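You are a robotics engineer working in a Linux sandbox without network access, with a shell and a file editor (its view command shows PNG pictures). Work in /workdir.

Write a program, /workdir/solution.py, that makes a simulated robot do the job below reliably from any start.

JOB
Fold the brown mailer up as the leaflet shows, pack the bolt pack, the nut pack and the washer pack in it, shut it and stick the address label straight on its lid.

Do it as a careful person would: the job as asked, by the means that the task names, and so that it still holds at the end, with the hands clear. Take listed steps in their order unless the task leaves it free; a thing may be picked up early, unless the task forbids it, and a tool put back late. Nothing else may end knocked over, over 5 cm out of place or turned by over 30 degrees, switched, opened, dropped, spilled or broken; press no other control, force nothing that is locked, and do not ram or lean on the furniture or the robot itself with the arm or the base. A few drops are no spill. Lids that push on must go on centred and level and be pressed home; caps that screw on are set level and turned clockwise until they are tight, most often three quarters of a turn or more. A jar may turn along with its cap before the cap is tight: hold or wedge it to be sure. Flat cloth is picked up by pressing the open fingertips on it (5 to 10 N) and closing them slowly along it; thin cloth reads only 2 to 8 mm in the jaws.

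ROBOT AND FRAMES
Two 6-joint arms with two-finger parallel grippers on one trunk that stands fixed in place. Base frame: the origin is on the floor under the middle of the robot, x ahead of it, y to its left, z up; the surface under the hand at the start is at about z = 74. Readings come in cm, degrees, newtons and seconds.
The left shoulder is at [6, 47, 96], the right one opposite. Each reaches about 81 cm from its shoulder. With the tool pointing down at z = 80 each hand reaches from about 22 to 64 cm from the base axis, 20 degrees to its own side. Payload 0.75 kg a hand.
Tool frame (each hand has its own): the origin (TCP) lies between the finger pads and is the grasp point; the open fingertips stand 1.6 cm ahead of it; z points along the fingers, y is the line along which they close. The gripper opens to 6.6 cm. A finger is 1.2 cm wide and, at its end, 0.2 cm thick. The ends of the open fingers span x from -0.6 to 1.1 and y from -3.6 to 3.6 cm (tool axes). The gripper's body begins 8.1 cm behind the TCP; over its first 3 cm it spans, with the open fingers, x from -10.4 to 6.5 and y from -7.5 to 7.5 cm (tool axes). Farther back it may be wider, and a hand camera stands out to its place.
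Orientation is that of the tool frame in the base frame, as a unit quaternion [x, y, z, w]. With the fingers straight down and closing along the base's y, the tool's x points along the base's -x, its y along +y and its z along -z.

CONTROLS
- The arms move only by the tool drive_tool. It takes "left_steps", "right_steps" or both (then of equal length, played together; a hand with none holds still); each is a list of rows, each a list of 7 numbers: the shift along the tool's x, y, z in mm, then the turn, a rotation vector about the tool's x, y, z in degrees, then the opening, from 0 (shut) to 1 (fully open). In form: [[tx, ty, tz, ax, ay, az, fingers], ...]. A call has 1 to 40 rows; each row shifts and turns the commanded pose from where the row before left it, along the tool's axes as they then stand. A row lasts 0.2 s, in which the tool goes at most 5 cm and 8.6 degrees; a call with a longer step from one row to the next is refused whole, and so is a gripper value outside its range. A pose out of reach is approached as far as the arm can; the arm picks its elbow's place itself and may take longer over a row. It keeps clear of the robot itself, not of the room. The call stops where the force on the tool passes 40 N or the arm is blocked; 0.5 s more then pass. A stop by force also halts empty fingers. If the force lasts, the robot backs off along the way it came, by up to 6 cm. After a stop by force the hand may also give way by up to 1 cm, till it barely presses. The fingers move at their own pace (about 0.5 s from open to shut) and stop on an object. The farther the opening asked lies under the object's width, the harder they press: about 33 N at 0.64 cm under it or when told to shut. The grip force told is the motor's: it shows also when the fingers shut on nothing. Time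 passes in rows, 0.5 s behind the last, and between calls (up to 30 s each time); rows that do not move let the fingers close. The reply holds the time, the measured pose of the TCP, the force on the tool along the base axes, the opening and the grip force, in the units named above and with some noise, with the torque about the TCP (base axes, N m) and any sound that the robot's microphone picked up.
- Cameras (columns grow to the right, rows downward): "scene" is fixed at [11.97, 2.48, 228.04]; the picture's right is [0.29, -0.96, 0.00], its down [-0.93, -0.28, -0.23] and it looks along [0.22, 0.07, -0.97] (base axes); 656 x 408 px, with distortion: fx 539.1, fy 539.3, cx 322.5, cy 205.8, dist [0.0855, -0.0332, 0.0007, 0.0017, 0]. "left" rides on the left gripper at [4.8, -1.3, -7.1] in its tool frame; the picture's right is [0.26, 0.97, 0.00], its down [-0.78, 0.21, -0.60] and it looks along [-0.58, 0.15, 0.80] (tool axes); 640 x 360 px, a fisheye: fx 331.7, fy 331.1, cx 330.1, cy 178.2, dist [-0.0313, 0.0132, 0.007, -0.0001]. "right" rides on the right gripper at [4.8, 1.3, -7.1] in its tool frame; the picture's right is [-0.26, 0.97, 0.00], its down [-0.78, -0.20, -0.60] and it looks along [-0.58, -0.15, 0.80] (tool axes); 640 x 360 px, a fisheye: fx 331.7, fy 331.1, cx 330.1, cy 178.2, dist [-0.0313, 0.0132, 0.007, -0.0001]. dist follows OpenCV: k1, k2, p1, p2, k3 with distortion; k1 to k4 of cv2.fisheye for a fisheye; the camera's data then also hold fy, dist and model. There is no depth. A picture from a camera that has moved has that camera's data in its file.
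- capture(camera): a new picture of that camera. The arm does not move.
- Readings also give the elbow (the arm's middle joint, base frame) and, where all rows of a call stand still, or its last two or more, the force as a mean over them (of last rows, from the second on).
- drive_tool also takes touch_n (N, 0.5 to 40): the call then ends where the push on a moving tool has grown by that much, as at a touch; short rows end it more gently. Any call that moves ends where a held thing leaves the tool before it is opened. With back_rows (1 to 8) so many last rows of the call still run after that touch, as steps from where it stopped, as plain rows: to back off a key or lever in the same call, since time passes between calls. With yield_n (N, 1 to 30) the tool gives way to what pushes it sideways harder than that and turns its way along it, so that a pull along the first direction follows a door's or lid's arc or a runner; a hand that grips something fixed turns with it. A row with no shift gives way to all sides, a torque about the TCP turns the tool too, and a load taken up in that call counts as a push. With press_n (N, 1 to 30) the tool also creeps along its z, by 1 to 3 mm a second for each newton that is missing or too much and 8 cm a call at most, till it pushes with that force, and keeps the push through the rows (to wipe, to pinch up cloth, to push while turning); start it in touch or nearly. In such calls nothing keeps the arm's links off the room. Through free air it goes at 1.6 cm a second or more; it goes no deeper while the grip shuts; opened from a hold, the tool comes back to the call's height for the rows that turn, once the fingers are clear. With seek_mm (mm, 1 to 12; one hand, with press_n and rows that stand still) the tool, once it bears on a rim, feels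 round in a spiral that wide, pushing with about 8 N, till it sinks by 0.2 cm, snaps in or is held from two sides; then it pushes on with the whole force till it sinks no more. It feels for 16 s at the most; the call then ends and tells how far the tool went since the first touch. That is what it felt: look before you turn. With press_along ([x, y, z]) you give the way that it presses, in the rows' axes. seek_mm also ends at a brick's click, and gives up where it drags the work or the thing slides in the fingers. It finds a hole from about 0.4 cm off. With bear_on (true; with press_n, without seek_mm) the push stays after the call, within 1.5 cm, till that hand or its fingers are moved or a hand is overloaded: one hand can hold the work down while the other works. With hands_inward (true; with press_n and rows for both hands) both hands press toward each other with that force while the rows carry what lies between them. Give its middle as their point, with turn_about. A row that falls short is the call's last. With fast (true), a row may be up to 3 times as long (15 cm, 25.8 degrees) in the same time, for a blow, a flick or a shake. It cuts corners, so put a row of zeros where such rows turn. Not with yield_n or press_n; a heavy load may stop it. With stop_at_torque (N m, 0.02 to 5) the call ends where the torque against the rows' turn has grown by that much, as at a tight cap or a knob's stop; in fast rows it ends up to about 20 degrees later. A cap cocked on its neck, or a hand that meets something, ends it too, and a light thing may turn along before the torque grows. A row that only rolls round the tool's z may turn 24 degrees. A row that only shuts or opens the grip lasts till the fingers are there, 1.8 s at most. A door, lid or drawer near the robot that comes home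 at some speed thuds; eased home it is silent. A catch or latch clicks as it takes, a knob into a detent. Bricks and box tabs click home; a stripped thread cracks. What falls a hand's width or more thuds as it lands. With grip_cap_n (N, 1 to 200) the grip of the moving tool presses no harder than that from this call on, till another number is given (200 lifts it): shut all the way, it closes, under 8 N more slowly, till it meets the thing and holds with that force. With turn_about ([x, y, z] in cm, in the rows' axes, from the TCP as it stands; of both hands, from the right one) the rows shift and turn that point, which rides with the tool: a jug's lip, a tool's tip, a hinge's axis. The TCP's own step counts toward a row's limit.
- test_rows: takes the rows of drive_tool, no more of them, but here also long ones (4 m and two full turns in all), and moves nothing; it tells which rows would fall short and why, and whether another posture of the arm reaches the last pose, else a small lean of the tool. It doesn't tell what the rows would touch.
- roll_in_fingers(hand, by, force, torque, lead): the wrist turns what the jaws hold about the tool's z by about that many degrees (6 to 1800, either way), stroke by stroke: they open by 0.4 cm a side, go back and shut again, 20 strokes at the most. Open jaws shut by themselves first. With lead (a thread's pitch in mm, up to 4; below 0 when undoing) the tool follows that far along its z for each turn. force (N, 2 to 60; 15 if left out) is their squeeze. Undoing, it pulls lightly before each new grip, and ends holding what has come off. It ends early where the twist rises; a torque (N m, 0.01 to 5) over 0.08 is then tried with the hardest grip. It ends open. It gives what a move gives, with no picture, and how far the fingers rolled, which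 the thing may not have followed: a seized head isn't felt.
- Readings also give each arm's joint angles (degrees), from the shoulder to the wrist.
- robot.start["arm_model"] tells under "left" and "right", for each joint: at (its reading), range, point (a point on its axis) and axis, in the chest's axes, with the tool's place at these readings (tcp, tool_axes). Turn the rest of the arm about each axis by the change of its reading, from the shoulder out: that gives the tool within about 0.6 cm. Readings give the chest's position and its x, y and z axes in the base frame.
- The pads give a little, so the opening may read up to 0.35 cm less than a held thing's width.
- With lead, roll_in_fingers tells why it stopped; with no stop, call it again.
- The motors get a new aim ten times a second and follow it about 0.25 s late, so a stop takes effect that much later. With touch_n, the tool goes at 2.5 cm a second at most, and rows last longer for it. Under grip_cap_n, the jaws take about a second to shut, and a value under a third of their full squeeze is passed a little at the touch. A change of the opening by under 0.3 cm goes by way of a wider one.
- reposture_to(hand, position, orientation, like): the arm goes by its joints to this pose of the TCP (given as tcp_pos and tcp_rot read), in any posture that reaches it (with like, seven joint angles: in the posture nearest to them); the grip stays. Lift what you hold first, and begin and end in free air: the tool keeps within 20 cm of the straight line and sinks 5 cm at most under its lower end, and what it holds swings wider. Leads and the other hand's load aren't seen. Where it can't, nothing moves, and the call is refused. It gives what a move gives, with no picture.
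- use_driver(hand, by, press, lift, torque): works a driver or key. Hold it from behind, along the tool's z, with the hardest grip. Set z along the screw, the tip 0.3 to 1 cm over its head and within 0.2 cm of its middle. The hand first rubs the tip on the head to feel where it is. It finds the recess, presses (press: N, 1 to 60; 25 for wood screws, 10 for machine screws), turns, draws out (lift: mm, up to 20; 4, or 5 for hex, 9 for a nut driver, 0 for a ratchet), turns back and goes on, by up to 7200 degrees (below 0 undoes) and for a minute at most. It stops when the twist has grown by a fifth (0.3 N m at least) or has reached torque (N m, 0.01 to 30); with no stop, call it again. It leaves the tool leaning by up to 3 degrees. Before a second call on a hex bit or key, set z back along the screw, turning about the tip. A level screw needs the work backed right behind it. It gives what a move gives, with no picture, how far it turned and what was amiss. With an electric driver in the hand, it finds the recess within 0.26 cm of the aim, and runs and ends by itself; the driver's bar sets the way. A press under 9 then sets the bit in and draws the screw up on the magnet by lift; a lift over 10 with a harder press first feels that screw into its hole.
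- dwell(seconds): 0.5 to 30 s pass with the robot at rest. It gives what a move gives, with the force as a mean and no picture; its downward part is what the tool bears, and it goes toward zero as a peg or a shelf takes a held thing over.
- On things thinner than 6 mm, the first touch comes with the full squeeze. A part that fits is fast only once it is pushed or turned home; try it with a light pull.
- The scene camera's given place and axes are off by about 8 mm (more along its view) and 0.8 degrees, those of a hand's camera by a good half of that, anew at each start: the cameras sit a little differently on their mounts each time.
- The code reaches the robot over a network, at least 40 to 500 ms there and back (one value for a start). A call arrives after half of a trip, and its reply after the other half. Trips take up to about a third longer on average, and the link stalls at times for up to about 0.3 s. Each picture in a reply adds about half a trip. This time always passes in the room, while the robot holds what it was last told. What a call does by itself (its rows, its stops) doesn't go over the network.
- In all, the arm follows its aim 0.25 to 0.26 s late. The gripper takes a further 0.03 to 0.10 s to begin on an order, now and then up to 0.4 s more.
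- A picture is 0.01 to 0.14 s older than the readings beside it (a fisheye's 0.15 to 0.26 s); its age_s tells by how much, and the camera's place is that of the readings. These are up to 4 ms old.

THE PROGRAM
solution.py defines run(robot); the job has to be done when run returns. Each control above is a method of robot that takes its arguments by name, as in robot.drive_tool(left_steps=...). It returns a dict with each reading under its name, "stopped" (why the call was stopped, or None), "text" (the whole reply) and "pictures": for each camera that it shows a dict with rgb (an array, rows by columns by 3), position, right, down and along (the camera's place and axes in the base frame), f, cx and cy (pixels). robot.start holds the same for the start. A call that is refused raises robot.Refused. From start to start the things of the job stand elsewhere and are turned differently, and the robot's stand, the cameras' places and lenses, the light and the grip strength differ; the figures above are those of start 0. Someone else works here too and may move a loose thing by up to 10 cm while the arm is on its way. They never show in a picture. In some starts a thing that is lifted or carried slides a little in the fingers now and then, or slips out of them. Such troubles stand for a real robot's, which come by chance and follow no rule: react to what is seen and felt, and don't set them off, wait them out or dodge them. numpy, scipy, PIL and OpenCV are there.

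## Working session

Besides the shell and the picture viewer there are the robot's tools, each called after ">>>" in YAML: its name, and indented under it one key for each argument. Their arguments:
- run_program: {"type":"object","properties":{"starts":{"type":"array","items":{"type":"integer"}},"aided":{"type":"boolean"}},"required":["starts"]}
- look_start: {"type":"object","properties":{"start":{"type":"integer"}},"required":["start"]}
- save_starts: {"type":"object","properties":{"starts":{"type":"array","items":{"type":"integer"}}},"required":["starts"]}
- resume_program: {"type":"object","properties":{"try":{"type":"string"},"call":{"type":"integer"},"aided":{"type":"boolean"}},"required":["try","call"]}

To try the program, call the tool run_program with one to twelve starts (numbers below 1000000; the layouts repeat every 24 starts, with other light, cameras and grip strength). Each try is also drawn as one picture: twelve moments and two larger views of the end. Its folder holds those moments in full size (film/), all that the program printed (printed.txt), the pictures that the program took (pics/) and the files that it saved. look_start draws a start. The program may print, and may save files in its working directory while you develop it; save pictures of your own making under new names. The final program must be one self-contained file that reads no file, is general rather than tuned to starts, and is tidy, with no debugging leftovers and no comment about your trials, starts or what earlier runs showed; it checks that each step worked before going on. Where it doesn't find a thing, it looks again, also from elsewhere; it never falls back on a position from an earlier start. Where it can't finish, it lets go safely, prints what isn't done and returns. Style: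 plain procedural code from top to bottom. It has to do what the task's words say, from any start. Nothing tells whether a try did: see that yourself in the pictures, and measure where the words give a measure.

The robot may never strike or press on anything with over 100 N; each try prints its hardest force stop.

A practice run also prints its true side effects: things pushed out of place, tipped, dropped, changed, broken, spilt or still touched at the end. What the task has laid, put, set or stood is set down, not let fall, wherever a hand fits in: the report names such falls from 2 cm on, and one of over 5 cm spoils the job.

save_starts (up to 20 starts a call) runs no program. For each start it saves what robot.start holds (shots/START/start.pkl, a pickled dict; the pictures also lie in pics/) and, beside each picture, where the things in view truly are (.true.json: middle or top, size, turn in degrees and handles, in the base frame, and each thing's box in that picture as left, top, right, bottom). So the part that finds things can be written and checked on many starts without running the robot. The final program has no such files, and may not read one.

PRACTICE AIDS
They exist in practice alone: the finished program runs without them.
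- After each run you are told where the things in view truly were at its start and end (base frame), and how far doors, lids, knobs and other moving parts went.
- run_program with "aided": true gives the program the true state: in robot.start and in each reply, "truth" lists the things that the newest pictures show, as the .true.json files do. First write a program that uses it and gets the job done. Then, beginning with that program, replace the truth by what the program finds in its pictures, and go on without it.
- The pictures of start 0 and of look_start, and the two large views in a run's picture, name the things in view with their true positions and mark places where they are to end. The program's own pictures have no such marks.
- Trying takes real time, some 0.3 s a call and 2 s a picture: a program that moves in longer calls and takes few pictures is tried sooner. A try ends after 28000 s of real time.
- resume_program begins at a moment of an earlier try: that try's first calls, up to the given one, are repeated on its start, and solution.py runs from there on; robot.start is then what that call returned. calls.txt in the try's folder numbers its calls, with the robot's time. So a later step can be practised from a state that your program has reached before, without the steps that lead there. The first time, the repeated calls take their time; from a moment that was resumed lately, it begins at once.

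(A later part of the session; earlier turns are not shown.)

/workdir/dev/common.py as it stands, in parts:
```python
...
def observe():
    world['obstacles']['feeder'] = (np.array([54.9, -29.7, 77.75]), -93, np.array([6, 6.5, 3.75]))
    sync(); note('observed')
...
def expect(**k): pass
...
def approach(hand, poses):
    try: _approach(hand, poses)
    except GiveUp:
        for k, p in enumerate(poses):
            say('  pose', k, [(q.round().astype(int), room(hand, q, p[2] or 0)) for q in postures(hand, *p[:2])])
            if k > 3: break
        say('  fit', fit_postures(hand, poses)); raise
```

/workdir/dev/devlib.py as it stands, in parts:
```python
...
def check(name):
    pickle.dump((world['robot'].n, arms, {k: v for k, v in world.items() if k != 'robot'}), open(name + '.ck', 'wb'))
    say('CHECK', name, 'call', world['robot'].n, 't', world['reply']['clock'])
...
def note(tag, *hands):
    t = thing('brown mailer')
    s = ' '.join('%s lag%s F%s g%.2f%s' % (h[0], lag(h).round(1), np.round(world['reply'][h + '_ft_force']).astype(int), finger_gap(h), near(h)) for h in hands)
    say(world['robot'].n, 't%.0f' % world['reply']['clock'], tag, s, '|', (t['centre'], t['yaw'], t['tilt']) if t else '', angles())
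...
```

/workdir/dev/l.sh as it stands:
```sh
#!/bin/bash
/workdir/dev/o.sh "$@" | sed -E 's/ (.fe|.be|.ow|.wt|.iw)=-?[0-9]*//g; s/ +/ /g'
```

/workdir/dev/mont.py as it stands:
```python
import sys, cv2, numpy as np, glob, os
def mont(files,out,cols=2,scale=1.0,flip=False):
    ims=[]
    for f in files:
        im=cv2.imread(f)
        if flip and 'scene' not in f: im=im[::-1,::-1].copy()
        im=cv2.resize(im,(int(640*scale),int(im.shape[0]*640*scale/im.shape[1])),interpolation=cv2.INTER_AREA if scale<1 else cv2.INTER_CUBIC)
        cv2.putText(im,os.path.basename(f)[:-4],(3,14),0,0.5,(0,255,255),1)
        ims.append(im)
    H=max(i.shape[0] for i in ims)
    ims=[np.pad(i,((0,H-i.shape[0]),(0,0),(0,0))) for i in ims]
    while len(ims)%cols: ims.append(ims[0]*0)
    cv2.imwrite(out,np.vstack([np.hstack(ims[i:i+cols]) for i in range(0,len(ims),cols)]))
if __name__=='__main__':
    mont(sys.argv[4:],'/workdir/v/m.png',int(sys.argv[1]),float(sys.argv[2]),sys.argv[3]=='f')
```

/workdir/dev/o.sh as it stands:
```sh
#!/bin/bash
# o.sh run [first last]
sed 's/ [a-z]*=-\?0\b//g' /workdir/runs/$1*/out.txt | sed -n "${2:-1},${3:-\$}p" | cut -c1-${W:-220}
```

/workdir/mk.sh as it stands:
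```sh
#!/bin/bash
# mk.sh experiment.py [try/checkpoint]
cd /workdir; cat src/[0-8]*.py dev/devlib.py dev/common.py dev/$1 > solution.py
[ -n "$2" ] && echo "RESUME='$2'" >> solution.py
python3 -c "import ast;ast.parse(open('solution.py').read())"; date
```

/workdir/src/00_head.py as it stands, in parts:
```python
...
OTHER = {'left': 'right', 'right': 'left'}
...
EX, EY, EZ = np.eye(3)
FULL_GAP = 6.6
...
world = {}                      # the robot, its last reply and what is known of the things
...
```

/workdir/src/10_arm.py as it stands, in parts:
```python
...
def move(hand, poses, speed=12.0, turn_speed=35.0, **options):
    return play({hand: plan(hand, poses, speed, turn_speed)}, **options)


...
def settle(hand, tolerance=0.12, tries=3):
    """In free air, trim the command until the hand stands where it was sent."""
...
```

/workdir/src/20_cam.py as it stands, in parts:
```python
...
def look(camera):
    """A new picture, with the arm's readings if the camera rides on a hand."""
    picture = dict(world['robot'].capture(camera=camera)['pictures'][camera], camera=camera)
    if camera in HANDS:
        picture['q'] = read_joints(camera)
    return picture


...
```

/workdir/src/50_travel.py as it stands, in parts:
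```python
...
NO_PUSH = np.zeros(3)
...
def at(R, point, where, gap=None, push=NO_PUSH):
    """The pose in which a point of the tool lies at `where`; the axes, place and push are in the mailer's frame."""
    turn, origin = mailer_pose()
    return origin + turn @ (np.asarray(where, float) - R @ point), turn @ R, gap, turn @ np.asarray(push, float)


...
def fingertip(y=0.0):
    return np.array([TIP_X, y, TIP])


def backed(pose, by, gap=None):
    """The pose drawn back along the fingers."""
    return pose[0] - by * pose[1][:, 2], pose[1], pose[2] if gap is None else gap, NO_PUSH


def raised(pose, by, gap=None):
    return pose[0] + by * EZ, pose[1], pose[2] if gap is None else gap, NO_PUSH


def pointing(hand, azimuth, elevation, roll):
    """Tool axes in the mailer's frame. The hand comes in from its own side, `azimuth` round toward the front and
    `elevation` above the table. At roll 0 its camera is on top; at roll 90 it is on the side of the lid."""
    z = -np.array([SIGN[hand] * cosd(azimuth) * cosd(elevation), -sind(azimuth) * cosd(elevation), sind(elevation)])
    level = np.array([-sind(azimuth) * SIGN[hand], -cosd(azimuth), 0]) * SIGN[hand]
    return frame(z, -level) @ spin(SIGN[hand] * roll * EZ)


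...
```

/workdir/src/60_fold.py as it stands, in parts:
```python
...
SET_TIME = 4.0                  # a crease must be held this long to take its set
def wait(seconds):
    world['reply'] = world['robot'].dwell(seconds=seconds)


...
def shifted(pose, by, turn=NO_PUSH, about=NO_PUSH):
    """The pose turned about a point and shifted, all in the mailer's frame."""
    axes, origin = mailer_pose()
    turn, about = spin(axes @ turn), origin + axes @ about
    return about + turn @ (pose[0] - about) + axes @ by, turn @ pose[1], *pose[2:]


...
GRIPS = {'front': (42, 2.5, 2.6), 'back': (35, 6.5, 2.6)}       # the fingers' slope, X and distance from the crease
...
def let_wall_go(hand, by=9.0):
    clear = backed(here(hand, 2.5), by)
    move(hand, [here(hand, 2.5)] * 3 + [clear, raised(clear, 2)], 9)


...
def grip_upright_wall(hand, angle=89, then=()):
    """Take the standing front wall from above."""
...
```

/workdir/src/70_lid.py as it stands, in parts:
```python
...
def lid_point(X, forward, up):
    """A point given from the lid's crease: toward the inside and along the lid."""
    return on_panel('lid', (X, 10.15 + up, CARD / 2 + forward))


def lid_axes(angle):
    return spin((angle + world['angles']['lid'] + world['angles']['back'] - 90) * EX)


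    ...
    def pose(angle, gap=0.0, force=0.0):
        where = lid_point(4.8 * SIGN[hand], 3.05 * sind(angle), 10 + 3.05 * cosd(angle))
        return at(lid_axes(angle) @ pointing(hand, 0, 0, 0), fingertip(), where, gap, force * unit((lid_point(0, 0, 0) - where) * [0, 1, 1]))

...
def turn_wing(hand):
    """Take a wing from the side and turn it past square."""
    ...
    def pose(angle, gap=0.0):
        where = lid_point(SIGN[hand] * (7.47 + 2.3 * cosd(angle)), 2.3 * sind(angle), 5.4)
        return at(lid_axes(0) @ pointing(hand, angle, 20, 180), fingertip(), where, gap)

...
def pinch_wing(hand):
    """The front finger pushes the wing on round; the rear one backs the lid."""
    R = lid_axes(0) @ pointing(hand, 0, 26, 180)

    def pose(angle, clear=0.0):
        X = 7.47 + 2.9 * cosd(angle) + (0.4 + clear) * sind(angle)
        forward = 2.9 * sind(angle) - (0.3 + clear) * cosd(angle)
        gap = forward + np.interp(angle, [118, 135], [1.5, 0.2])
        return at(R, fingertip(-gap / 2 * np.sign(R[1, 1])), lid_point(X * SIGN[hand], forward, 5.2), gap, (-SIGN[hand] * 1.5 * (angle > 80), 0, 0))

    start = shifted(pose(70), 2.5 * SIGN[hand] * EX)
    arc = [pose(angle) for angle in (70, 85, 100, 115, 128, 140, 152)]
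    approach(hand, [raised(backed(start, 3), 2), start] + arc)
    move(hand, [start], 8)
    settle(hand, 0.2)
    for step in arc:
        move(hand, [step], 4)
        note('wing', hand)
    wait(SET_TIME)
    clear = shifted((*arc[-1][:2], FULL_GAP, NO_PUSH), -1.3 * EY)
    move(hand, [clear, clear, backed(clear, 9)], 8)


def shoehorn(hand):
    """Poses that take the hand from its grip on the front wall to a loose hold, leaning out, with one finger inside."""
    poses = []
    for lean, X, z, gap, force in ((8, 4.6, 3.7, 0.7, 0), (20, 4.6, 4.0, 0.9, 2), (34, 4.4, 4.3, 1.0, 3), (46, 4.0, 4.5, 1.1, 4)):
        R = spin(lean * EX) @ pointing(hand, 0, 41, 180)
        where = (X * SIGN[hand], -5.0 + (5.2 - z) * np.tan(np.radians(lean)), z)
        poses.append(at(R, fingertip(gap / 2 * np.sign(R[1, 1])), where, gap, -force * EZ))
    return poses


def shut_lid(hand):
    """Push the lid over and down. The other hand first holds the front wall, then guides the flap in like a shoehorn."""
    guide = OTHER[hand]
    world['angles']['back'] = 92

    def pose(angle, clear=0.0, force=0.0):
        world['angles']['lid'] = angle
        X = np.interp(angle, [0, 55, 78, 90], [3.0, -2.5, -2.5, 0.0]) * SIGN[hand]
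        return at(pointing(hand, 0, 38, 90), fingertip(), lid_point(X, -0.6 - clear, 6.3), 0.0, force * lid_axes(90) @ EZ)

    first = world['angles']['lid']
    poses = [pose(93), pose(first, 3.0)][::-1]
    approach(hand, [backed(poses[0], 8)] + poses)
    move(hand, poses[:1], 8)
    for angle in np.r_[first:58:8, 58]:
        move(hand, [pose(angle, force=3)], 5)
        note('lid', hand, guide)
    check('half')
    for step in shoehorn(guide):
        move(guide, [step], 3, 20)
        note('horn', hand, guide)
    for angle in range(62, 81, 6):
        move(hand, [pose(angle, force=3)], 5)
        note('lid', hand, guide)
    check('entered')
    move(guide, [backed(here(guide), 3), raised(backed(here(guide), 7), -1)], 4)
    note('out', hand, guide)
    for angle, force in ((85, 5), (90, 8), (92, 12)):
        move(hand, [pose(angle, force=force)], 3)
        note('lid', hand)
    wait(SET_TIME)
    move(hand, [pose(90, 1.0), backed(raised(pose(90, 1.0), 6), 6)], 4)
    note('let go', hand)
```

View /workdir/v/m.png

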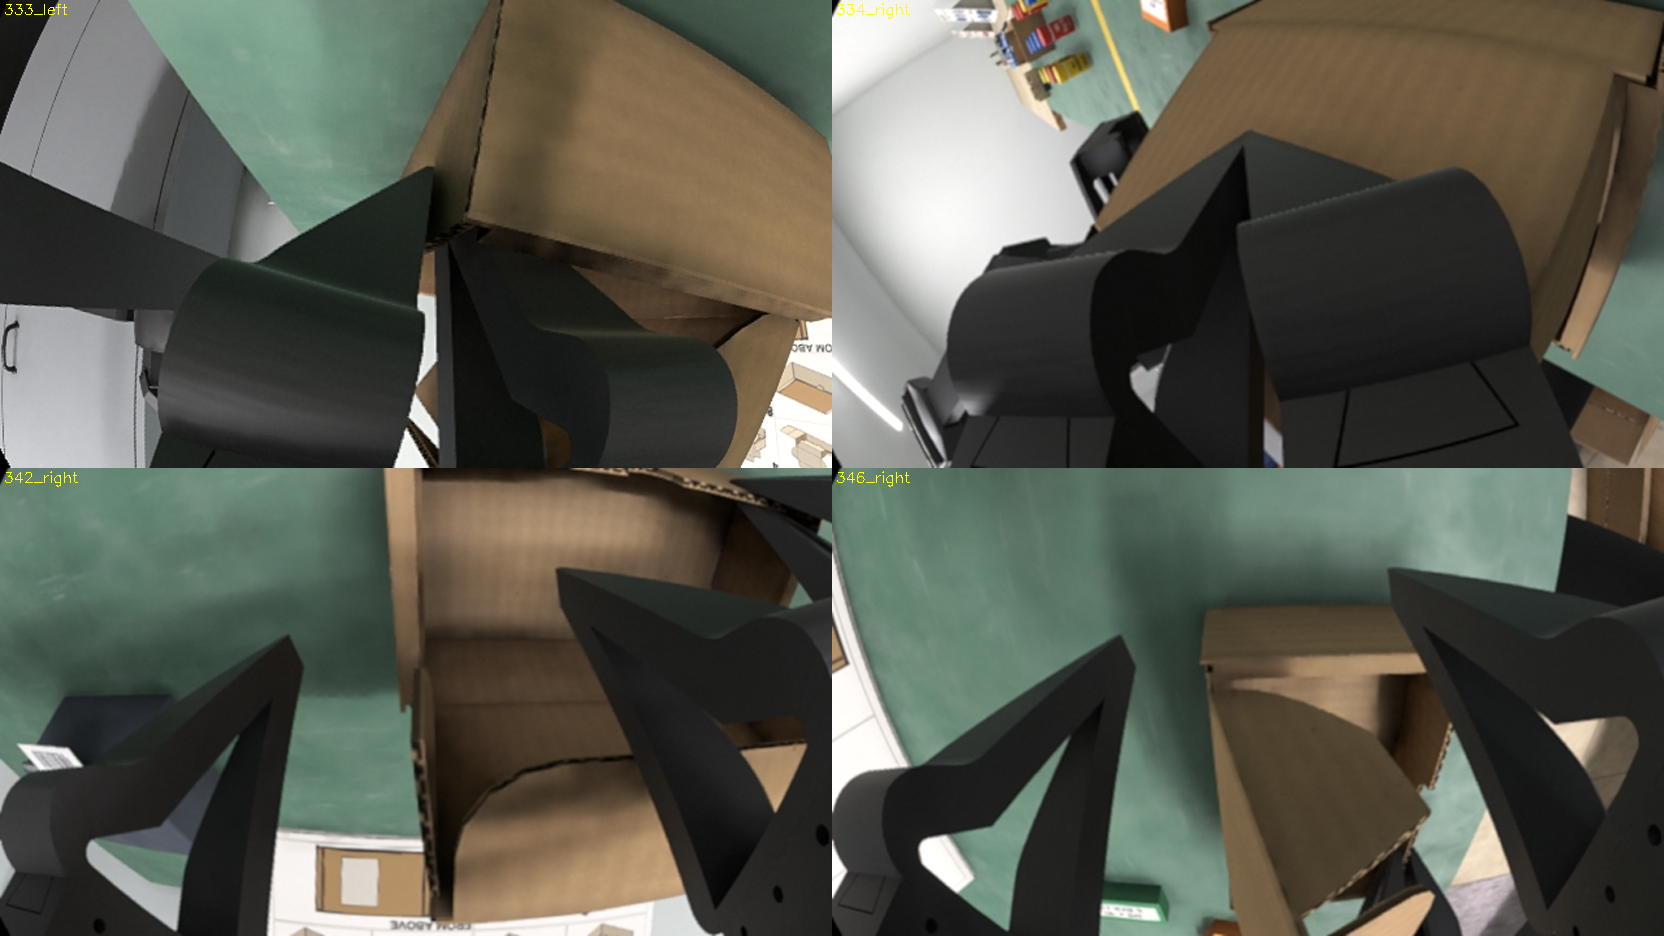

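```bash
cd /workdir; python3 - <<'E'
s=open('src/70_lid.py').read()
s=s.replace("""    arc = [pose(angle) for angle in (70, 85, 100, 115, 128, 140, 152)]""","""    arc = [pose(angle) for angle in (70, 85, 100, 115, 128, 140, 152, 163, 172)]""")
s=s.replace("""    clear = shifted((*arc[-1][:2], FULL_GAP, NO_PUSH), -1.3 * EY)""","""    note('wing', hand)
    clear = shifted((*arc[-3][:2], FULL_GAP, NO_PUSH), -1.3 * EY)""")
open('src/70_lid.py','w').write(s)
E
cat > dev/e24.py <<'E'
def main(robot):
    observe()
    pinch_wing('left'); expect(**{'left wing': 85}); observe(); check('wing1')
    let_wall_go('right'); GRIPS['front'] = (47, 4.6, 3.4); grip_upright_wall('left', 88, shoehorn('left')); observe(); check('swap')
    turn_wing('right'); observe(); check('turned2'); pinch_wing('right'); expect(**{'right wing': 85}); observe(); check('wing2')
    shut_lid('right'); observe(); wait(5); observe()
E
./mk.sh e24.py 050_start20/turned1
```

```text
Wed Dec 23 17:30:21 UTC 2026
```

>>> resume_program:
  try: "050_start20"
  call: 217
  aided: true

```text
start 20: the program ran to its end; ended at 580 s after 75 calls; force stops 0; side effects: none; picture: runs/052_start20/film.png
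truly, at the start (base frame, cm): brown mailer middle [40.9, -0.7, 74.1], turned -88.0 degrees; bolt pack middle [57.6, 14.9, 75.0], turned 19.0 degrees; brown mailer inside top [41.3, -0.7, 74.3], turned -88.0 degrees; nut pack middle [45.2, 23.0, 74.9], turned 88.0 degrees; washer pack middle [64.6, 41.4, 74.9], turned 117.0 degrees; address label middle [50.4, -29.4, 81.5], turned -93.0 degrees; brown mailer right front ear middle [33.7, -11.4, 74.1], turned to -0.0 degrees (shut 90.0, open 0.0); brown mailer front wall middle [33.3, -0.9, 74.1], turned to 0.0 degrees (shut 90.0, open 0.0); brown mailer left front ear middle [33.1, 9.5, 74.1], turned to -0.0 degrees (shut 90.0, open 0.0); brown mailer right outer wall middle [41.2, -11.8, 74.1], turned to -0.0 degrees (shut 90.0, open 0.0); brown mailer left inner wall middle [40.4, 16.0, 74.1], turned to 0.0 degrees (shut 90.0, open 0.0); brown mailer left wall top middle [40.5, 13.2, 74.1], turned to -0.0 degrees (shut 90.0, open 0.0); brown mailer right wall top middle [41.3, -14.6, 74.1], turned to -0.0 degrees (shut 90.0, open 0.0); brown mailer left outer wall middle [40.6, 10.4, 74.1], turned to -0.0 degrees (shut 90.0, open 0.0); brown mailer right inner wall middle [41.3, -17.4, 74.1], turned to 0.0 degrees (shut 90.0, open 0.0); brown mailer right back ear middle [48.7, -11.0, 74.1], turned to 0.0 degrees (shut 90.0, open 0.0)
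truly, at the end (base frame, cm): brown mailer middle [39.1, 5.6, 74.1], turned -104.0 degrees; bolt pack middle [57.7, 18.6, 75.0], turned -1.0 degrees; brown mailer inside top [39.5, 5.5, 74.3], turned -104.0 degrees; nut pack middle [49.1, 25.9, 74.9], turned 66.0 degrees; washer pack middle [64.6, 41.4, 74.9], turned 117.0 degrees; address label middle [50.4, -29.4, 81.5], turned -93.0 degrees; brown mailer left front ear middle [38.1, 14.4, 76.7], turned to 89.4 degrees (shut 90.0, open 0.0); brown mailer front wall middle [33.9, 6.9, 76.6], turned to 84.2 degrees (shut 90.0, open 0.0); brown mailer left wall top middle [41.2, 13.6, 79.1], turned to 91.9 degrees (shut 90.0, open 0.0); brown mailer left lid wing middle [41.7, 12.3, 82.6], turned to 97.9 degrees (shut 90.0, open 0.0); brown mailer left inner wall middle [41.1, 13.2, 76.7], turned to 87.2 degrees (shut 90.0, open 0.0); brown mailer left outer wall middle [41.2, 13.9, 76.7], turned to 89.4 degrees (shut 90.0, open 0.0); brown mailer tuck flap middle [36.9, 6.1, 87.2], turned to 71.3 degrees (shut 90.0, open 0.0); brown mailer right lid wing middle [38.1, -1.6, 82.6], turned to 98.8 degrees (shut 90.0, open 0.0); brown mailer lid middle [41.4, 5.0, 83.4], turned to 30.0 degrees (shut 90.0, open 0.0); brown mailer right wall top middle [37.0, -2.5, 79.1], turned to 92.8 degrees (shut 90.0, open 0.0)
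truly, parts that move: brown mailer right front ear turns from 90 (shut) to 0 (open) degrees: -0 at the start, -0 to 89.4 on the way, 89.4 at the end; brown mailer front wall turns from 90 (shut) to 0 (open) degrees: 0 at the start, 0 to 89.5 on the way, 84.2 at the end; brown mailer left front ear turns from 90 (shut) to 0 (open) degrees: -0 at the start, -0 to 89.4 on the way, 89.4 at the end; brown mailer right outer wall turns from 90 (shut) to 0 (open) degrees: -0 at the start, -0 to 89.4 on the way, 89.4 at the end; brown mailer left inner wall turns from 90 (shut) to 0 (open) degrees: 0 at the start, 0 to 98 on the way, 87.2 at the end; brown mailer left wall top turns from 90 (shut) to 0 (open) degrees: -0 at the start, -0 to 92 on the way, 91.9 at the end; brown mailer right wall top turns from 90 (shut) to 0 (open) degrees: -0 at the start, -0 to 93.9 on the way, 92.8 at the end; brown mailer left outer wall turns from 90 (shut) to 0 (open) degrees: -0 at the start, -0 to 89.5 on the way, 89.4 at the end
```

```bash
cd /workdir; dev/l.sh 052 | cut -c1-220
```

```text
217 t448 observed | ([41.8, 1.9, 74.2], -92.0, 0) fw=88 bw=85 llw=63
222 t456 wing l lag[ 0.1 0.2 -0. ] F[-7 4 3] g4.10 | ([41.8, 1.9, 74.2], -92.0, 0) fw=88 l=1 llw=65
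223 t457 wing l lag[-0.1 -0.1 0. ] F[-8 5 3] g4.40 | ([41.8, 1.9, 74.2], -92.0, 0) fw=88 l=1 tf=103 llw=86
224 t457 wing l lag[-0. -0. 0.] F[-8 5 4] g4.40 | ([41.8, 1.9, 74.2], -92.0, 0) fw=88 l=1 tf=103 llw=99
225 t459 wing l lag[ 0. 0.2 -0. ] F[-8 7 3] g4.21 | ([41.8, 1.9, 74.2], -92.0, 0) fw=88 tf=103 llw=110
226 t460 wing l lag[ 0.1 0.2 -0.1] F[-7 5 3] g3.21 | ([41.8, 1.9, 74.2], -92.0, 0) fw=88 l=-1 tf=103 llw=122
227 t461 wing l lag[ 0. 0. -0.] F[-6 5 3] g2.13 | ([41.8, 1.8, 74.2], -92.0, 0) fw=88 tf=103 llw=140
228 t463 wing l lag[ 0. -0. -0.] F[-7 4 3] g1.70 | ([41.8, 1.8, 74.2], -92.0, 0) fw=88 l=1 tf=103 llw=151
229 t464 wing l lag[ 0. -0.1 0. ] F[-10 6 3] g1.67 | ([41.8, 1.8, 74.1], -92.0, 0) fw=88 l=-2 tf=103 llw=155
230 t465 wing l lag[ 0. -0.1 0. ] F[-9 6 4] g1.32 | ([41.8, 1.8, 74.1], -92.0, 0) fw=88 l=-1 tf=103 llw=163
231 t469 wing l lag[ 0. -0.2 -0. ] F[-6 4 3] g0.89 | ([41.8, 1.8, 74.1], -92.0, 0) fw=88 bw=85 tf=103 llw=169
232 t472 observed | ([41.8, 1.8, 74.2], -92.0, 0) fw=88 bw=85 llw=98
CHECK wing1 call 232 t 471.7
239 t487 holding l lag[0.2 0. 0.1] F[-5 5 16] g0.24 | ([42.5, 1.6, 74.3], -92.0, 2) fw=89 llw=98
239 t487 observed | ([42.5, 1.6, 74.3], -92.0, 2) fw=89 llw=98
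CHECK swap call 239 t 486.6
245 t500 turned r lag[-0. 0. -0.2] F[ -6 -13 3] g0.19 l lag[ 0.2 -0. 0.1] F[-1 1 15] g0.24 | ([42.6, 1.6, 74.2], -91.0, 1) fw=87 l=1 tf=103 rlw=110
247 t509 observed | ([42.6, 1.6, 74.2], -91.0, 0) fw=86 llw=98 rlw=63
CHECK turned2 call 247 t 509.0
251 t516 wing r lag[ 0.1 -0.1 0.1] F[-8 -5 3] g4.10 | ([42.6, 1.5, 74.2], -91.0, 0) fw=86 l=1 rlw=67
252 t517 wing r lag[-0.1 0. 0.2] F[-6 -6 3] g4.40 | ([42.6, 1.5, 74.2], -91.0, 1) fw=86 l=1 tf=103 rlw=85
253 t518 wing r lag[-0. -0. 0.2] F[-8 -6 5] g4.40 | ([42.6, 1.5, 74.2], -91.0, 0) fw=86 l=1 tf=103 rlw=99
254 t519 wing r lag[ 0.1 -0. 0.2] F[-8 -6 3] g4.29 | ([42.6, 1.5, 74.2], -91.0, 0) fw=86 tf=103 rlw=114
255 t520 wing r lag[ 0.2 -0.2 0.2] F[-8 -7 4] g3.21 | ([42.6, 1.5, 74.2], -91.0, 0) fw=86 l=-2 tf=103 rlw=124
256 t521 wing r lag[ 0.2 -0.2 0.1] F[-8 -7 4] g2.35 | ([42.7, 1.5, 74.2], -91.0, 0) fw=86 l=-1 tf=103 rlw=136
257 t522 wing r lag[ 0.2 -0. 0.2] F[-7 -6 3] g1.86 | ([42.7, 1.6, 74.2], -91.0, 0) fw=86 l=-1 tf=103 rlw=148
258 t524 wing r lag[0.1 0. 0.2] F[-6 -5 3] g1.32 | ([42.7, 1.6, 74.2], -91.0, 0) fw=86 tf=103 rlw=160
259 t524 wing r lag[ 0.2 -0. 0.2] F[-10 -8 4] g0.84 | ([42.7, 1.6, 74.2], -91.0, 0) fw=86 tf=103 rlw=170
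260 t529 wing r lag[0.1 0. 0.2] F[-6 -5 3] g0.84 | ([42.7, 1.6, 74.2], -91.0, 0) fw=86 bw=85 tf=103 rlw=170
261 t532 observed | ([42.7, 1.6, 74.2], -91.0, 0) fw=86 bw=85 llw=98 rlw=99
CHECK wing2 call 261 t 531.5
266 t541 lid r lag[-0.5 0. -0.3] F[13 5 -4] g0.00 l lag[ 0.2 -0.1 0.1] F[-2 2 16] g0.27 | ([42.7, 1.5, 74.3], -91.0, 1) fw=86 l=11 tf=103 llw=98 rlw=99
267 t542 lid r lag[ 0.1 -0.5 -0.3] F[11 2 -5] g0.00 l lag[ 0.2 -0.1 0.1] F[-1 1 16] g0.27 | ([42.6, 1.5, 74.3], -92.0, 1) fw=86 l=14 tf=103 llw=98 rlw=99
268 t543 lid r lag[-0.1 -0.2 -0.3] F[12 5 -4] g0.00 l lag[ 0.1 -0.1 0.1] F[-2 2 17] g0.27 | ([42.6, 1.5, 74.3], -92.0, 2) fw=86 bw=92 l=22 tf=103 llw=98 rlw=99
269 t544 lid r lag[-0.2 -0.1 -0.3] F[ 9 2 -3] g0.00 l lag[ 0.1 -0.1 0.1] F[-2 3 16] g0.27 | ([42.6, 1.4, 74.3], -92.0, 2) fw=86 bw=92 l=28 tf=103 llw=98 rlw=99
270 t545 lid r lag[-0. -0.2 -0.2] F[ 4 -1 4] g0.00 l lag[ 0.1 -0.1 0.1] F[-3 3 16] g0.27 | ([42.6, 1.4, 74.3], -92.0, 2) fw=86 bw=92 l=32 tf=103 llw=98 rlw=99
271 t546 lid r lag[ 0.3 -0.4 -0. ] F[ 4 -2 5] g0.00 l lag[ 0.1 -0.1 0.1] F[-2 2 15] g0.27 | ([42.5, 1.4, 74.3], -92.0, 2) fw=86 bw=92 l=37 tf=103 llw=98 rlw=99
272 t547 lid r lag[ 0.7 -0.8 -0.1] F[-2 -8 5] g0.00 l lag[ 0.2 -0.1 0.1] F[-3 3 16] g0.24 | ([42.5, 1.4, 74.2], -92.0, 1) fw=86 bw=92 l=42 tf=103 llw=100 rlw=99
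273 t548 lid r lag[ 1.4 -1. 0.5] F[ 0 -8 7] g0.00 l lag[ 0.2 -0.1 0.1] F[-2 3 16] g0.24 | ([42.5, 1.4, 74.2], -92.0, 1) fw=86 bw=92 l=42 tf=102 llw=98 rlw=99
274 t549 lid r lag[ 1.6 -1. 0.6] F[ 6 -3 9] g0.00 l lag[ 0.2 -0.1 0.1] F[-1 3 16] g0.24 | ([42.5, 1.4, 74.2], -92.0, 1) fw=86 bw=92 l=42 tf=102 llw=98 rlw=99
CHECK half call 274 t 548.9
275 t551 horn r lag[ 0.8 -0.5 0.2] F[5 0 7] g0.00 BODY lid 0.2 l lag[-0.6 -0.2 -0.1] F[-1 0 4] g0.76 | ([41.9, 1.3, 74.1], -97.0, 0) fw=87 bw=92 l=45 tf=95 llw=98 rlw=99
276 t552 horn r lag[ 0.5 -0.3 0.2] F[3 0 5] g0.00 BODY lid 0.3 l lag[-0.6 -0.1 -0.4] F[ 3 -2 -4] g0.84 | ([42.0, 1.2, 74.3], -98.0, 2) fw=89 bw=92 l=48 tf=78 llw=98 rlw=99
277 t553 horn r lag[ 0.3 -0.2 0.1] F[ 3 -2 6] g0.00 BODY lid 0.3 l lag[-0.7 0.1 -0.6] F[-1 2 5] g1.19 | ([41.9, 0.7, 74.9], -101.0, 9) fw=89 bw=92 l=49 tf=72 llw=98 rlw=99
278 t555 horn r lag[ 0.3 -0.2 0.2] F[ 3 -1 7] g0.00 l lag[-0.8 0.2 -0.8] F[-3 3 8] g1.30 | ([42.4, 0.5, 75.4], -97.0, 14) fw=89 bw=92 l=52 tf=60 llw=98 rlw=99
279 t556 lid r lag[ 0.6 -0.2 0.5] F[4 1 9] g0.00 l lag[-0.8 0.2 -0.8] F[-3 3 7] g1.30 | ([42.4, 0.5, 75.4], -97.0, 14) fw=89 bw=92 l=52 tf=60 llw=98 rlw=99
280 t556 lid r lag[ 0.9 -0.2 1.1] F[ 5 0 10] g0.00 BODY lid 0.6 l lag[-0.8 0.2 -0.8] F[-2 2 6] g1.30 | ([42.4, 0.5, 75.4], -97.0, 14) fw=88 bw=92 l=53 tf=58 llw=98 rlw=99
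281 t557 lid r lag[ 1.3 -0.2 1.4] F[ 8 4 10] g0.00 l lag[-0.8 0.2 -0.8] F[0 2 6] g1.30 | ([42.5, 0.5, 75.2], -97.0, 12) fw=86 bw=92 l=55 tf=50 llw=98 rlw=99
282 t558 lid r lag[1.5 0.1 1.9] F[10 6 10] g0.00 l lag[-0.9 0. -0.7] F[-4 1 6] g1.30 | ([42.4, 0.3, 75.1], -97.0, 11) fw=85 bw=92 l=56 tf=45 llw=98 rlw=99
CHECK entered call 282 t 557.9
283 t560 out r lag[ 0.9 -0.4 0.4] F[3 0 6] g0.00 BODY lid -0.6 l lag[-1.1 -0.1 -1. ] F[ 1 -4 -12] g1.46 | ([38.8, 6.2, 75.3], -96.0, 7) fw=84 bw=92 l=48 llw=98 rlw=99
284 t562 lid r lag[ 1.5 -0.8 0.3] F[11 5 0] g0.00 BODY lid -0.4 | ([38.8, 6.3, 75.2], -96.0, 7) fw=84 bw=92 l=43 llw=98 rlw=99
285 t563 lid r lag[ 1.6 -1. -0. ] F[10 6 1] g0.00 BODY flap -0.8 | ([38.5, 6.1, 75.1], -98.0, 6) fw=84 bw=92 l=34 rlw=99
286 t563 lid r lag[ 1.6 -1.1 0.2] F[ 3 1 14] g0.00 BODY lid -0.9 | ([38.5, 6.1, 75.1], -98.0, 6) fw=84 bw=92 l=34 rlw=99
 >> 288 ['stopped in row 10 (left hand): the held thing left the tool; the commanded pose is now the measured one']
291 t574 let go r lag[-0. 0.2 -0.1] F[ 8 7 -4] g0.00 | ([39.1, 5.6, 74.1], -104.0, 0) fw=84 l=30 tf=71 llw=98 rlw=99
291 t574 observed | ([39.1, 5.6, 74.1], -104.0, 0) fw=84 l=30 tf=71 llw=98 rlw=99
292 t580 observed | ([39.1, 5.6, 74.1], -104.0, 0) fw=84 l=30 tf=71 llw=98 rlw=99
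```

```bash
cd /workdir; python3 - <<'E'
s=open('src/70_lid.py').read()
s=s[:s.index('def shoehorn')]+'''def shut_lid(hand):
    """Push the lid over and down, while the other hand's open fingers stand before the front wall as a stop."""
    other = OTHER[hand]
    world['angles'].update(back=92, front=92)

    def pose(angle, clear=0.0, force=0.0):
        world['angles']['lid'] = angle
        where = lid_point(0, -0.5 - clear, np.interp(angle, [30, 70], [4.5, 7.5]))
        return at(pointing(hand, 0, 38, 90), fingertip(), where, 0.0, force * lid_axes(90) @ EZ)

    stop = at(pointing(other, 90, 60, 0), fingertip(), (0, -5.75, 4.0), FULL_GAP)
    first = world['angles']['lid']
    approach(other, [backed(stop, 7), stop])
    move(other, [stop], 6)
    settle(other, 0.2)
    poses = [pose(93), pose(first, 3.0)][::-1]
    approach(hand, [backed(poses[0], 8)] + poses)
    move(hand, poses[:1], 8)
    for angle in np.r_[first:58:10, 58]:
        move(hand, [pose(angle, force=1)], 5)
        note('lid', hand, other)
    look(other)
    check('half')
    move(other, [shifted(stop, -1.0 * EY)], 3)
    for angle in range(62, 81, 6):
        move(hand, [pose(angle, force=1)], 5)
        note('lid', hand, other)
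        look(other)
    check('entered')
    for angle, force in ((85, 3), (90, 6), (92, 10)):
        move(hand, [pose(angle, force=force)], 3)
        note('lid', hand)
    look(other)
    wait(SET_TIME)
    move(hand, [pose(90, 1.0), backed(raised(pose(90, 1.0), 6), 6)], 4)
    note('let go', hand)
    look(other)
'''
open('src/70_lid.py','w').write(s)
E
cat > dev/e25.py <<'E'
def main(robot):
    observe(); let_wall_go('left'); observe()
    shut_lid('right'); observe(); wait(5); observe()
E
./mk.sh e25.py 052_start20/wing2
```

```text
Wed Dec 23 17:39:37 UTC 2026
```

>>> resume_program:
  try: "052_start20"
  call: 261
  aided: true

```text
start 20: the program ran to its end; ended at 583 s after 37 calls; force stops 0; side effects: sp box front is still touched; picture: runs/053_start20/film.png
truly, at the start (base frame, cm): brown mailer middle [40.9, -0.7, 74.1], turned -88.0 degrees; bolt pack middle [57.6, 14.9, 75.0], turned 19.0 degrees; brown mailer inside top [41.3, -0.7, 74.3], turned -88.0 degrees; nut pack middle [45.2, 23.0, 74.9], turned 88.0 degrees; washer pack middle [64.6, 41.4, 74.9], turned 117.0 degrees; address label middle [50.4, -29.4, 81.5], turned -93.0 degrees; brown mailer right front ear middle [33.7, -11.4, 74.1], turned to -0.0 degrees (shut 90.0, open 0.0); brown mailer front wall middle [33.3, -0.9, 74.1], turned to 0.0 degrees (shut 90.0, open 0.0); brown mailer left front ear middle [33.1, 9.5, 74.1], turned to -0.0 degrees (shut 90.0, open 0.0); brown mailer right outer wall middle [41.2, -11.8, 74.1], turned to -0.0 degrees (shut 90.0, open 0.0); brown mailer left inner wall middle [40.4, 16.0, 74.1], turned to 0.0 degrees (shut 90.0, open 0.0); brown mailer left wall top middle [40.5, 13.2, 74.1], turned to -0.0 degrees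 (shut 90.0, open 0.0); brown mailer right wall top middle [41.3, -14.6, 74.1], turned to -0.0 degrees (shut 90.0, open 0.0); brown mailer left outer wall middle [40.6, 10.4, 74.1], turned to -0.0 degrees (shut 90.0, open 0.0); brown mailer right inner wall middle [41.3, -17.4, 74.1], turned to 0.0 degrees (shut 90.0, open 0.0); brown mailer right back ear middle [48.7, -11.0, 74.1], turned to 0.0 degrees (shut 90.0, open 0.0)
truly, at the end (base frame, cm): brown mailer middle [41.3, 3.4, 74.1], turned -94.0 degrees; bolt pack middle [57.7, 18.6, 75.0], turned -1.0 degrees; brown mailer inside top [41.7, 3.4, 74.3], turned -94.0 degrees; nut pack middle [49.1, 25.9, 74.9], turned 66.0 degrees; washer pack middle [64.6, 41.4, 74.9], turned 117.0 degrees; address label middle [50.4, -29.4, 81.5], turned -93.0 degrees; brown mailer front wall middle [36.2, 3.8, 76.6], turned to 90.9 degrees (shut 90.0, open 0.0); brown mailer tuck flap middle [38.8, 3.6, 85.3], turned to 102.5 degrees (shut 90.0, open 0.0); brown mailer right lid wing middle [41.3, -3.8, 82.1], turned to 97.4 degrees (shut 90.0, open 0.0); brown mailer lid middle [43.3, 3.3, 83.1], turned to 36.6 degrees (shut 90.0, open 0.0); brown mailer right inner wall middle [40.7, -4.5, 76.7], turned to 85.8 degrees (shut 90.0, open 0.0); brown mailer right wall top middle [40.7, -4.8, 79.1], turned to 93.4 degrees (shut 90.0, open 0.0); brown mailer left front ear middle [39.1, 11.9, 76.5], turned to 89.4 degrees (shut 90.0, open 0.0); brown mailer right outer wall middle [40.7, -5.2, 76.7], turned to 89.5 degrees (shut 90.0, open 0.0); brown mailer left inner wall middle [42.0, 11.3, 76.7], turned to 85.9 degrees (shut 90.0, open 0.0); brown mailer left wall top middle [42.0, 11.7, 79.1], turned to 93.2 degrees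 (shut 90.0, open 0.0)
truly, parts that move: brown mailer right front ear turns from 90 (shut) to 0 (open) degrees: -0 at the start, -0 to 89.4 on the way, 89.4 at the end; brown mailer front wall turns from 90 (shut) to 0 (open) degrees: 0 at the start, 0 to 90.9 on the way, 90.9 at the end; brown mailer left front ear turns from 90 (shut) to 0 (open) degrees: -0 at the start, -0 to 89.4 on the way, 89.4 at the end; brown mailer right outer wall turns from 90 (shut) to 0 (open) degrees: -0 at the start, -0 to 89.5 on the way, 89.5 at the end; brown mailer left inner wall turns from 90 (shut) to 0 (open) degrees: 0 at the start, 0 to 97.9 on the way, 85.9 at the end; brown mailer left wall top turns from 90 (shut) to 0 (open) degrees: -0 at the start, -0 to 93.5 on the way, 93.2 at the end; brown mailer right wall top turns from 90 (shut) to 0 (open) degrees: -0 at the start, -0 to 93.8 on the way, 93.4 at the end; brown mailer left outer wall turns from 90 (shut) to 0 (open) degrees: -0 at the start, -0 to 89.5 on the way, 89.4 at the end
```

```bash
cd /workdir; dev/l.sh 053 | cut -c1-220
```

```text
261 t532 observed | ([42.6, 1.6, 74.2], -90.0, 1) fw=88 bw=85 tf=103 llw=98 rlw=98
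262 t535 observed | ([42.6, 2.2, 74.1], -93.0, 0) fw=88 tf=103 llw=98 rlw=98
274 t555 lid r lag[ 0.4 -0.3 0.2] F[12 7 -4] g0.00 BODY right wing 0.1 l lag[-0.2 0.8 -1.1] F[0 1 2] g6.59 | ([43.1, 4.0, 74.6], -93.0, 5) fw=89 bw=92 l=8 tf=102 llw=98 rlw=98
275 t556 lid r lag[ 0.7 -0.4 0.3] F[11 6 -2] g0.00 BODY right wing 0.3 l lag[-0.3 0.7 -1.2] F[-2 1 2] g6.59 | ([43.1, 4.0, 74.8], -93.0, 7) fw=89 bw=92 l=10 tf=102 llw=98 rlw=97
276 t557 lid r lag[ 0.8 -0.5 0.5] F[12 6 -1] g0.00 BODY right wing 0.4 l lag[-0.4 0.7 -1.2] F[-2 1 2] g6.59 | ([43.1, 3.9, 74.9], -94.0, 9) fw=89 bw=92 l=13 tf=102 llw=98 rlw=97
277 t558 lid r lag[ 1.1 -0.5 0.7] F[11 3 -1] g0.00 BODY right wing 0.5 l lag[-0.4 0.7 -1.2] F[-1 1 3] g6.59 | ([43.1, 3.9, 75.0], -94.0, 9) fw=89 bw=92 l=17 tf=102 llw=98 rlw=97
278 t559 lid r lag[ 1. -0.6 0.6] F[11 5 -1] g0.00 l lag[-0.5 0.6 -1.3] F[-4 1 2] g6.59 | ([43.2, 3.8, 75.3], -95.0, 13) fw=89 bw=92 l=24 tf=102 llw=98 rlw=97
279 t560 lid r lag[ 1. -0.6 0.6] F[10 5 -1] g0.00 l lag[-0.6 0.6 -1.3] F[-2 2 2] g6.59 | ([43.3, 3.7, 75.6], -97.0, 17) fw=89 bw=92 l=32 tf=102 llw=98 rlw=97
280 t561 lid r lag[ 1.6 -0.6 1.2] F[10 5 2] g0.00 l lag[-0.6 0.6 -1.3] F[-4 1 3] g6.59 | ([43.2, 3.8, 75.8], -97.0, 19) fw=90 bw=92 l=32 tf=102 llw=98 rlw=97
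CHECK half call 281 t 560.6
283 t562 lid r lag[ 1.3 -0.4 1.2] F[10 6 1] g0.00 l lag[-0.6 0.6 -1.3] F[ 4 -9 -6] g6.59 | ([42.1, 4.0, 75.7], -95.0, 18) fw=90 bw=92 l=36 tf=102 llw=98 rlw=97
285 t564 lid r lag[ 1.6 -0.6 1.2] F[10 4 0] g0.00 l lag[-0.9 0.5 -1.3] F[ 2 -8 -6] g6.59 | ([41.6, 3.8, 75.5], -94.0, 16) fw=91 bw=92 l=41 tf=102 llw=98 rlw=97
287 t564 lid r lag[ 1.5 -0.6 0.6] F[ 4 -1 4] g0.00 l lag[-1. 0.4 -1.3] F[ 1 -7 -5] g6.59 | ([40.9, 3.8, 74.2], -94.0, 1) fw=91 bw=92 l=53 tf=102 llw=98 rlw=97
289 t565 lid r lag[ 1. -0.3 0.8] F[2 0 6] g0.00 l lag[-1. 0.4 -1.2] F[ 3 -9 -5] g6.59 | ([40.9, 3.8, 74.1], -93.0, 0) fw=91 bw=92 l=63 tf=102 llw=98 rlw=97
CHECK entered call 290 t 565.3
291 t567 lid r lag[ 1.1 -0.3 1.3] F[-2 -4 13] g0.00 | ([40.9, 3.8, 74.1], -93.0, 0) fw=91 bw=92 l=63 tf=102 llw=98 rlw=97
292 t568 lid r lag[ 1.4 -0.2 1.9] F[-2 -6 19] g0.00 | ([40.9, 3.8, 74.1], -93.0, 0) fw=91 bw=92 l=63 tf=102 llw=98 rlw=97
293 t568 lid r lag[ 1.4 -0.1 2.1] F[-3 -5 24] g0.00 | ([40.9, 3.8, 74.1], -93.0, 0) fw=91 bw=92 l=63 tf=102 llw=98 rlw=97
296 t577 let go r lag[-0. 0.2 -0.1] F[ 6 7 -4] g0.00 | ([41.3, 3.4, 74.1], -95.0, 0) fw=91 l=37 tf=102 rlw=97
297 t577 observed | ([41.3, 3.4, 74.1], -95.0, 0) fw=91 l=37 tf=102 rlw=97
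298 t583 observed | ([41.3, 3.4, 74.1], -94.0, 0) fw=91 l=37 tf=102 rlw=97
```

```bash
cd /workdir; P=runs/053_start20; ls $P/pics/*.png $P/film; python3 dev/mont.py 3 0.8 a $P/pics/*.png; sed -n 1,400p $P/calls.txt | tail -40 | cut -c1-150 | head -16
```

```text
runs/053_start20/pics/343_left.png
runs/053_start20/pics/346_left.png
runs/053_start20/pics/348_left.png
runs/053_start20/pics/350_left.png
runs/053_start20/pics/352_left.png
runs/053_start20/pics/356_left.png
runs/053_start20/pics/359_left.png

runs/053_start20/film:
00_444s.png
01_444s.png
02_469s.png
03_469s.png
04_501s.png
05_501s.png
06_530s.png
07_530s.png
08_559s.png
09_559s.png
10_583s.png
11_583s.png
259 525.3 s drive_tool
260 529.9 s dwell
261 532.3 s drive_tool
262 535.3 s drive_tool
263 537.1 s drive_tool
264 538.9 s reposture_to
265 540.7 s reposture_to
266 542.5 s drive_tool
267 543.5 s drive_tool
268 544.4 s drive_tool
269 545.4 s drive_tool
270 546.9 s drive_tool
271 549.6 s reposture_to
272 552.4 s reposture_to
273 553.9 s drive_tool
274 555.1 s drive_tool
```

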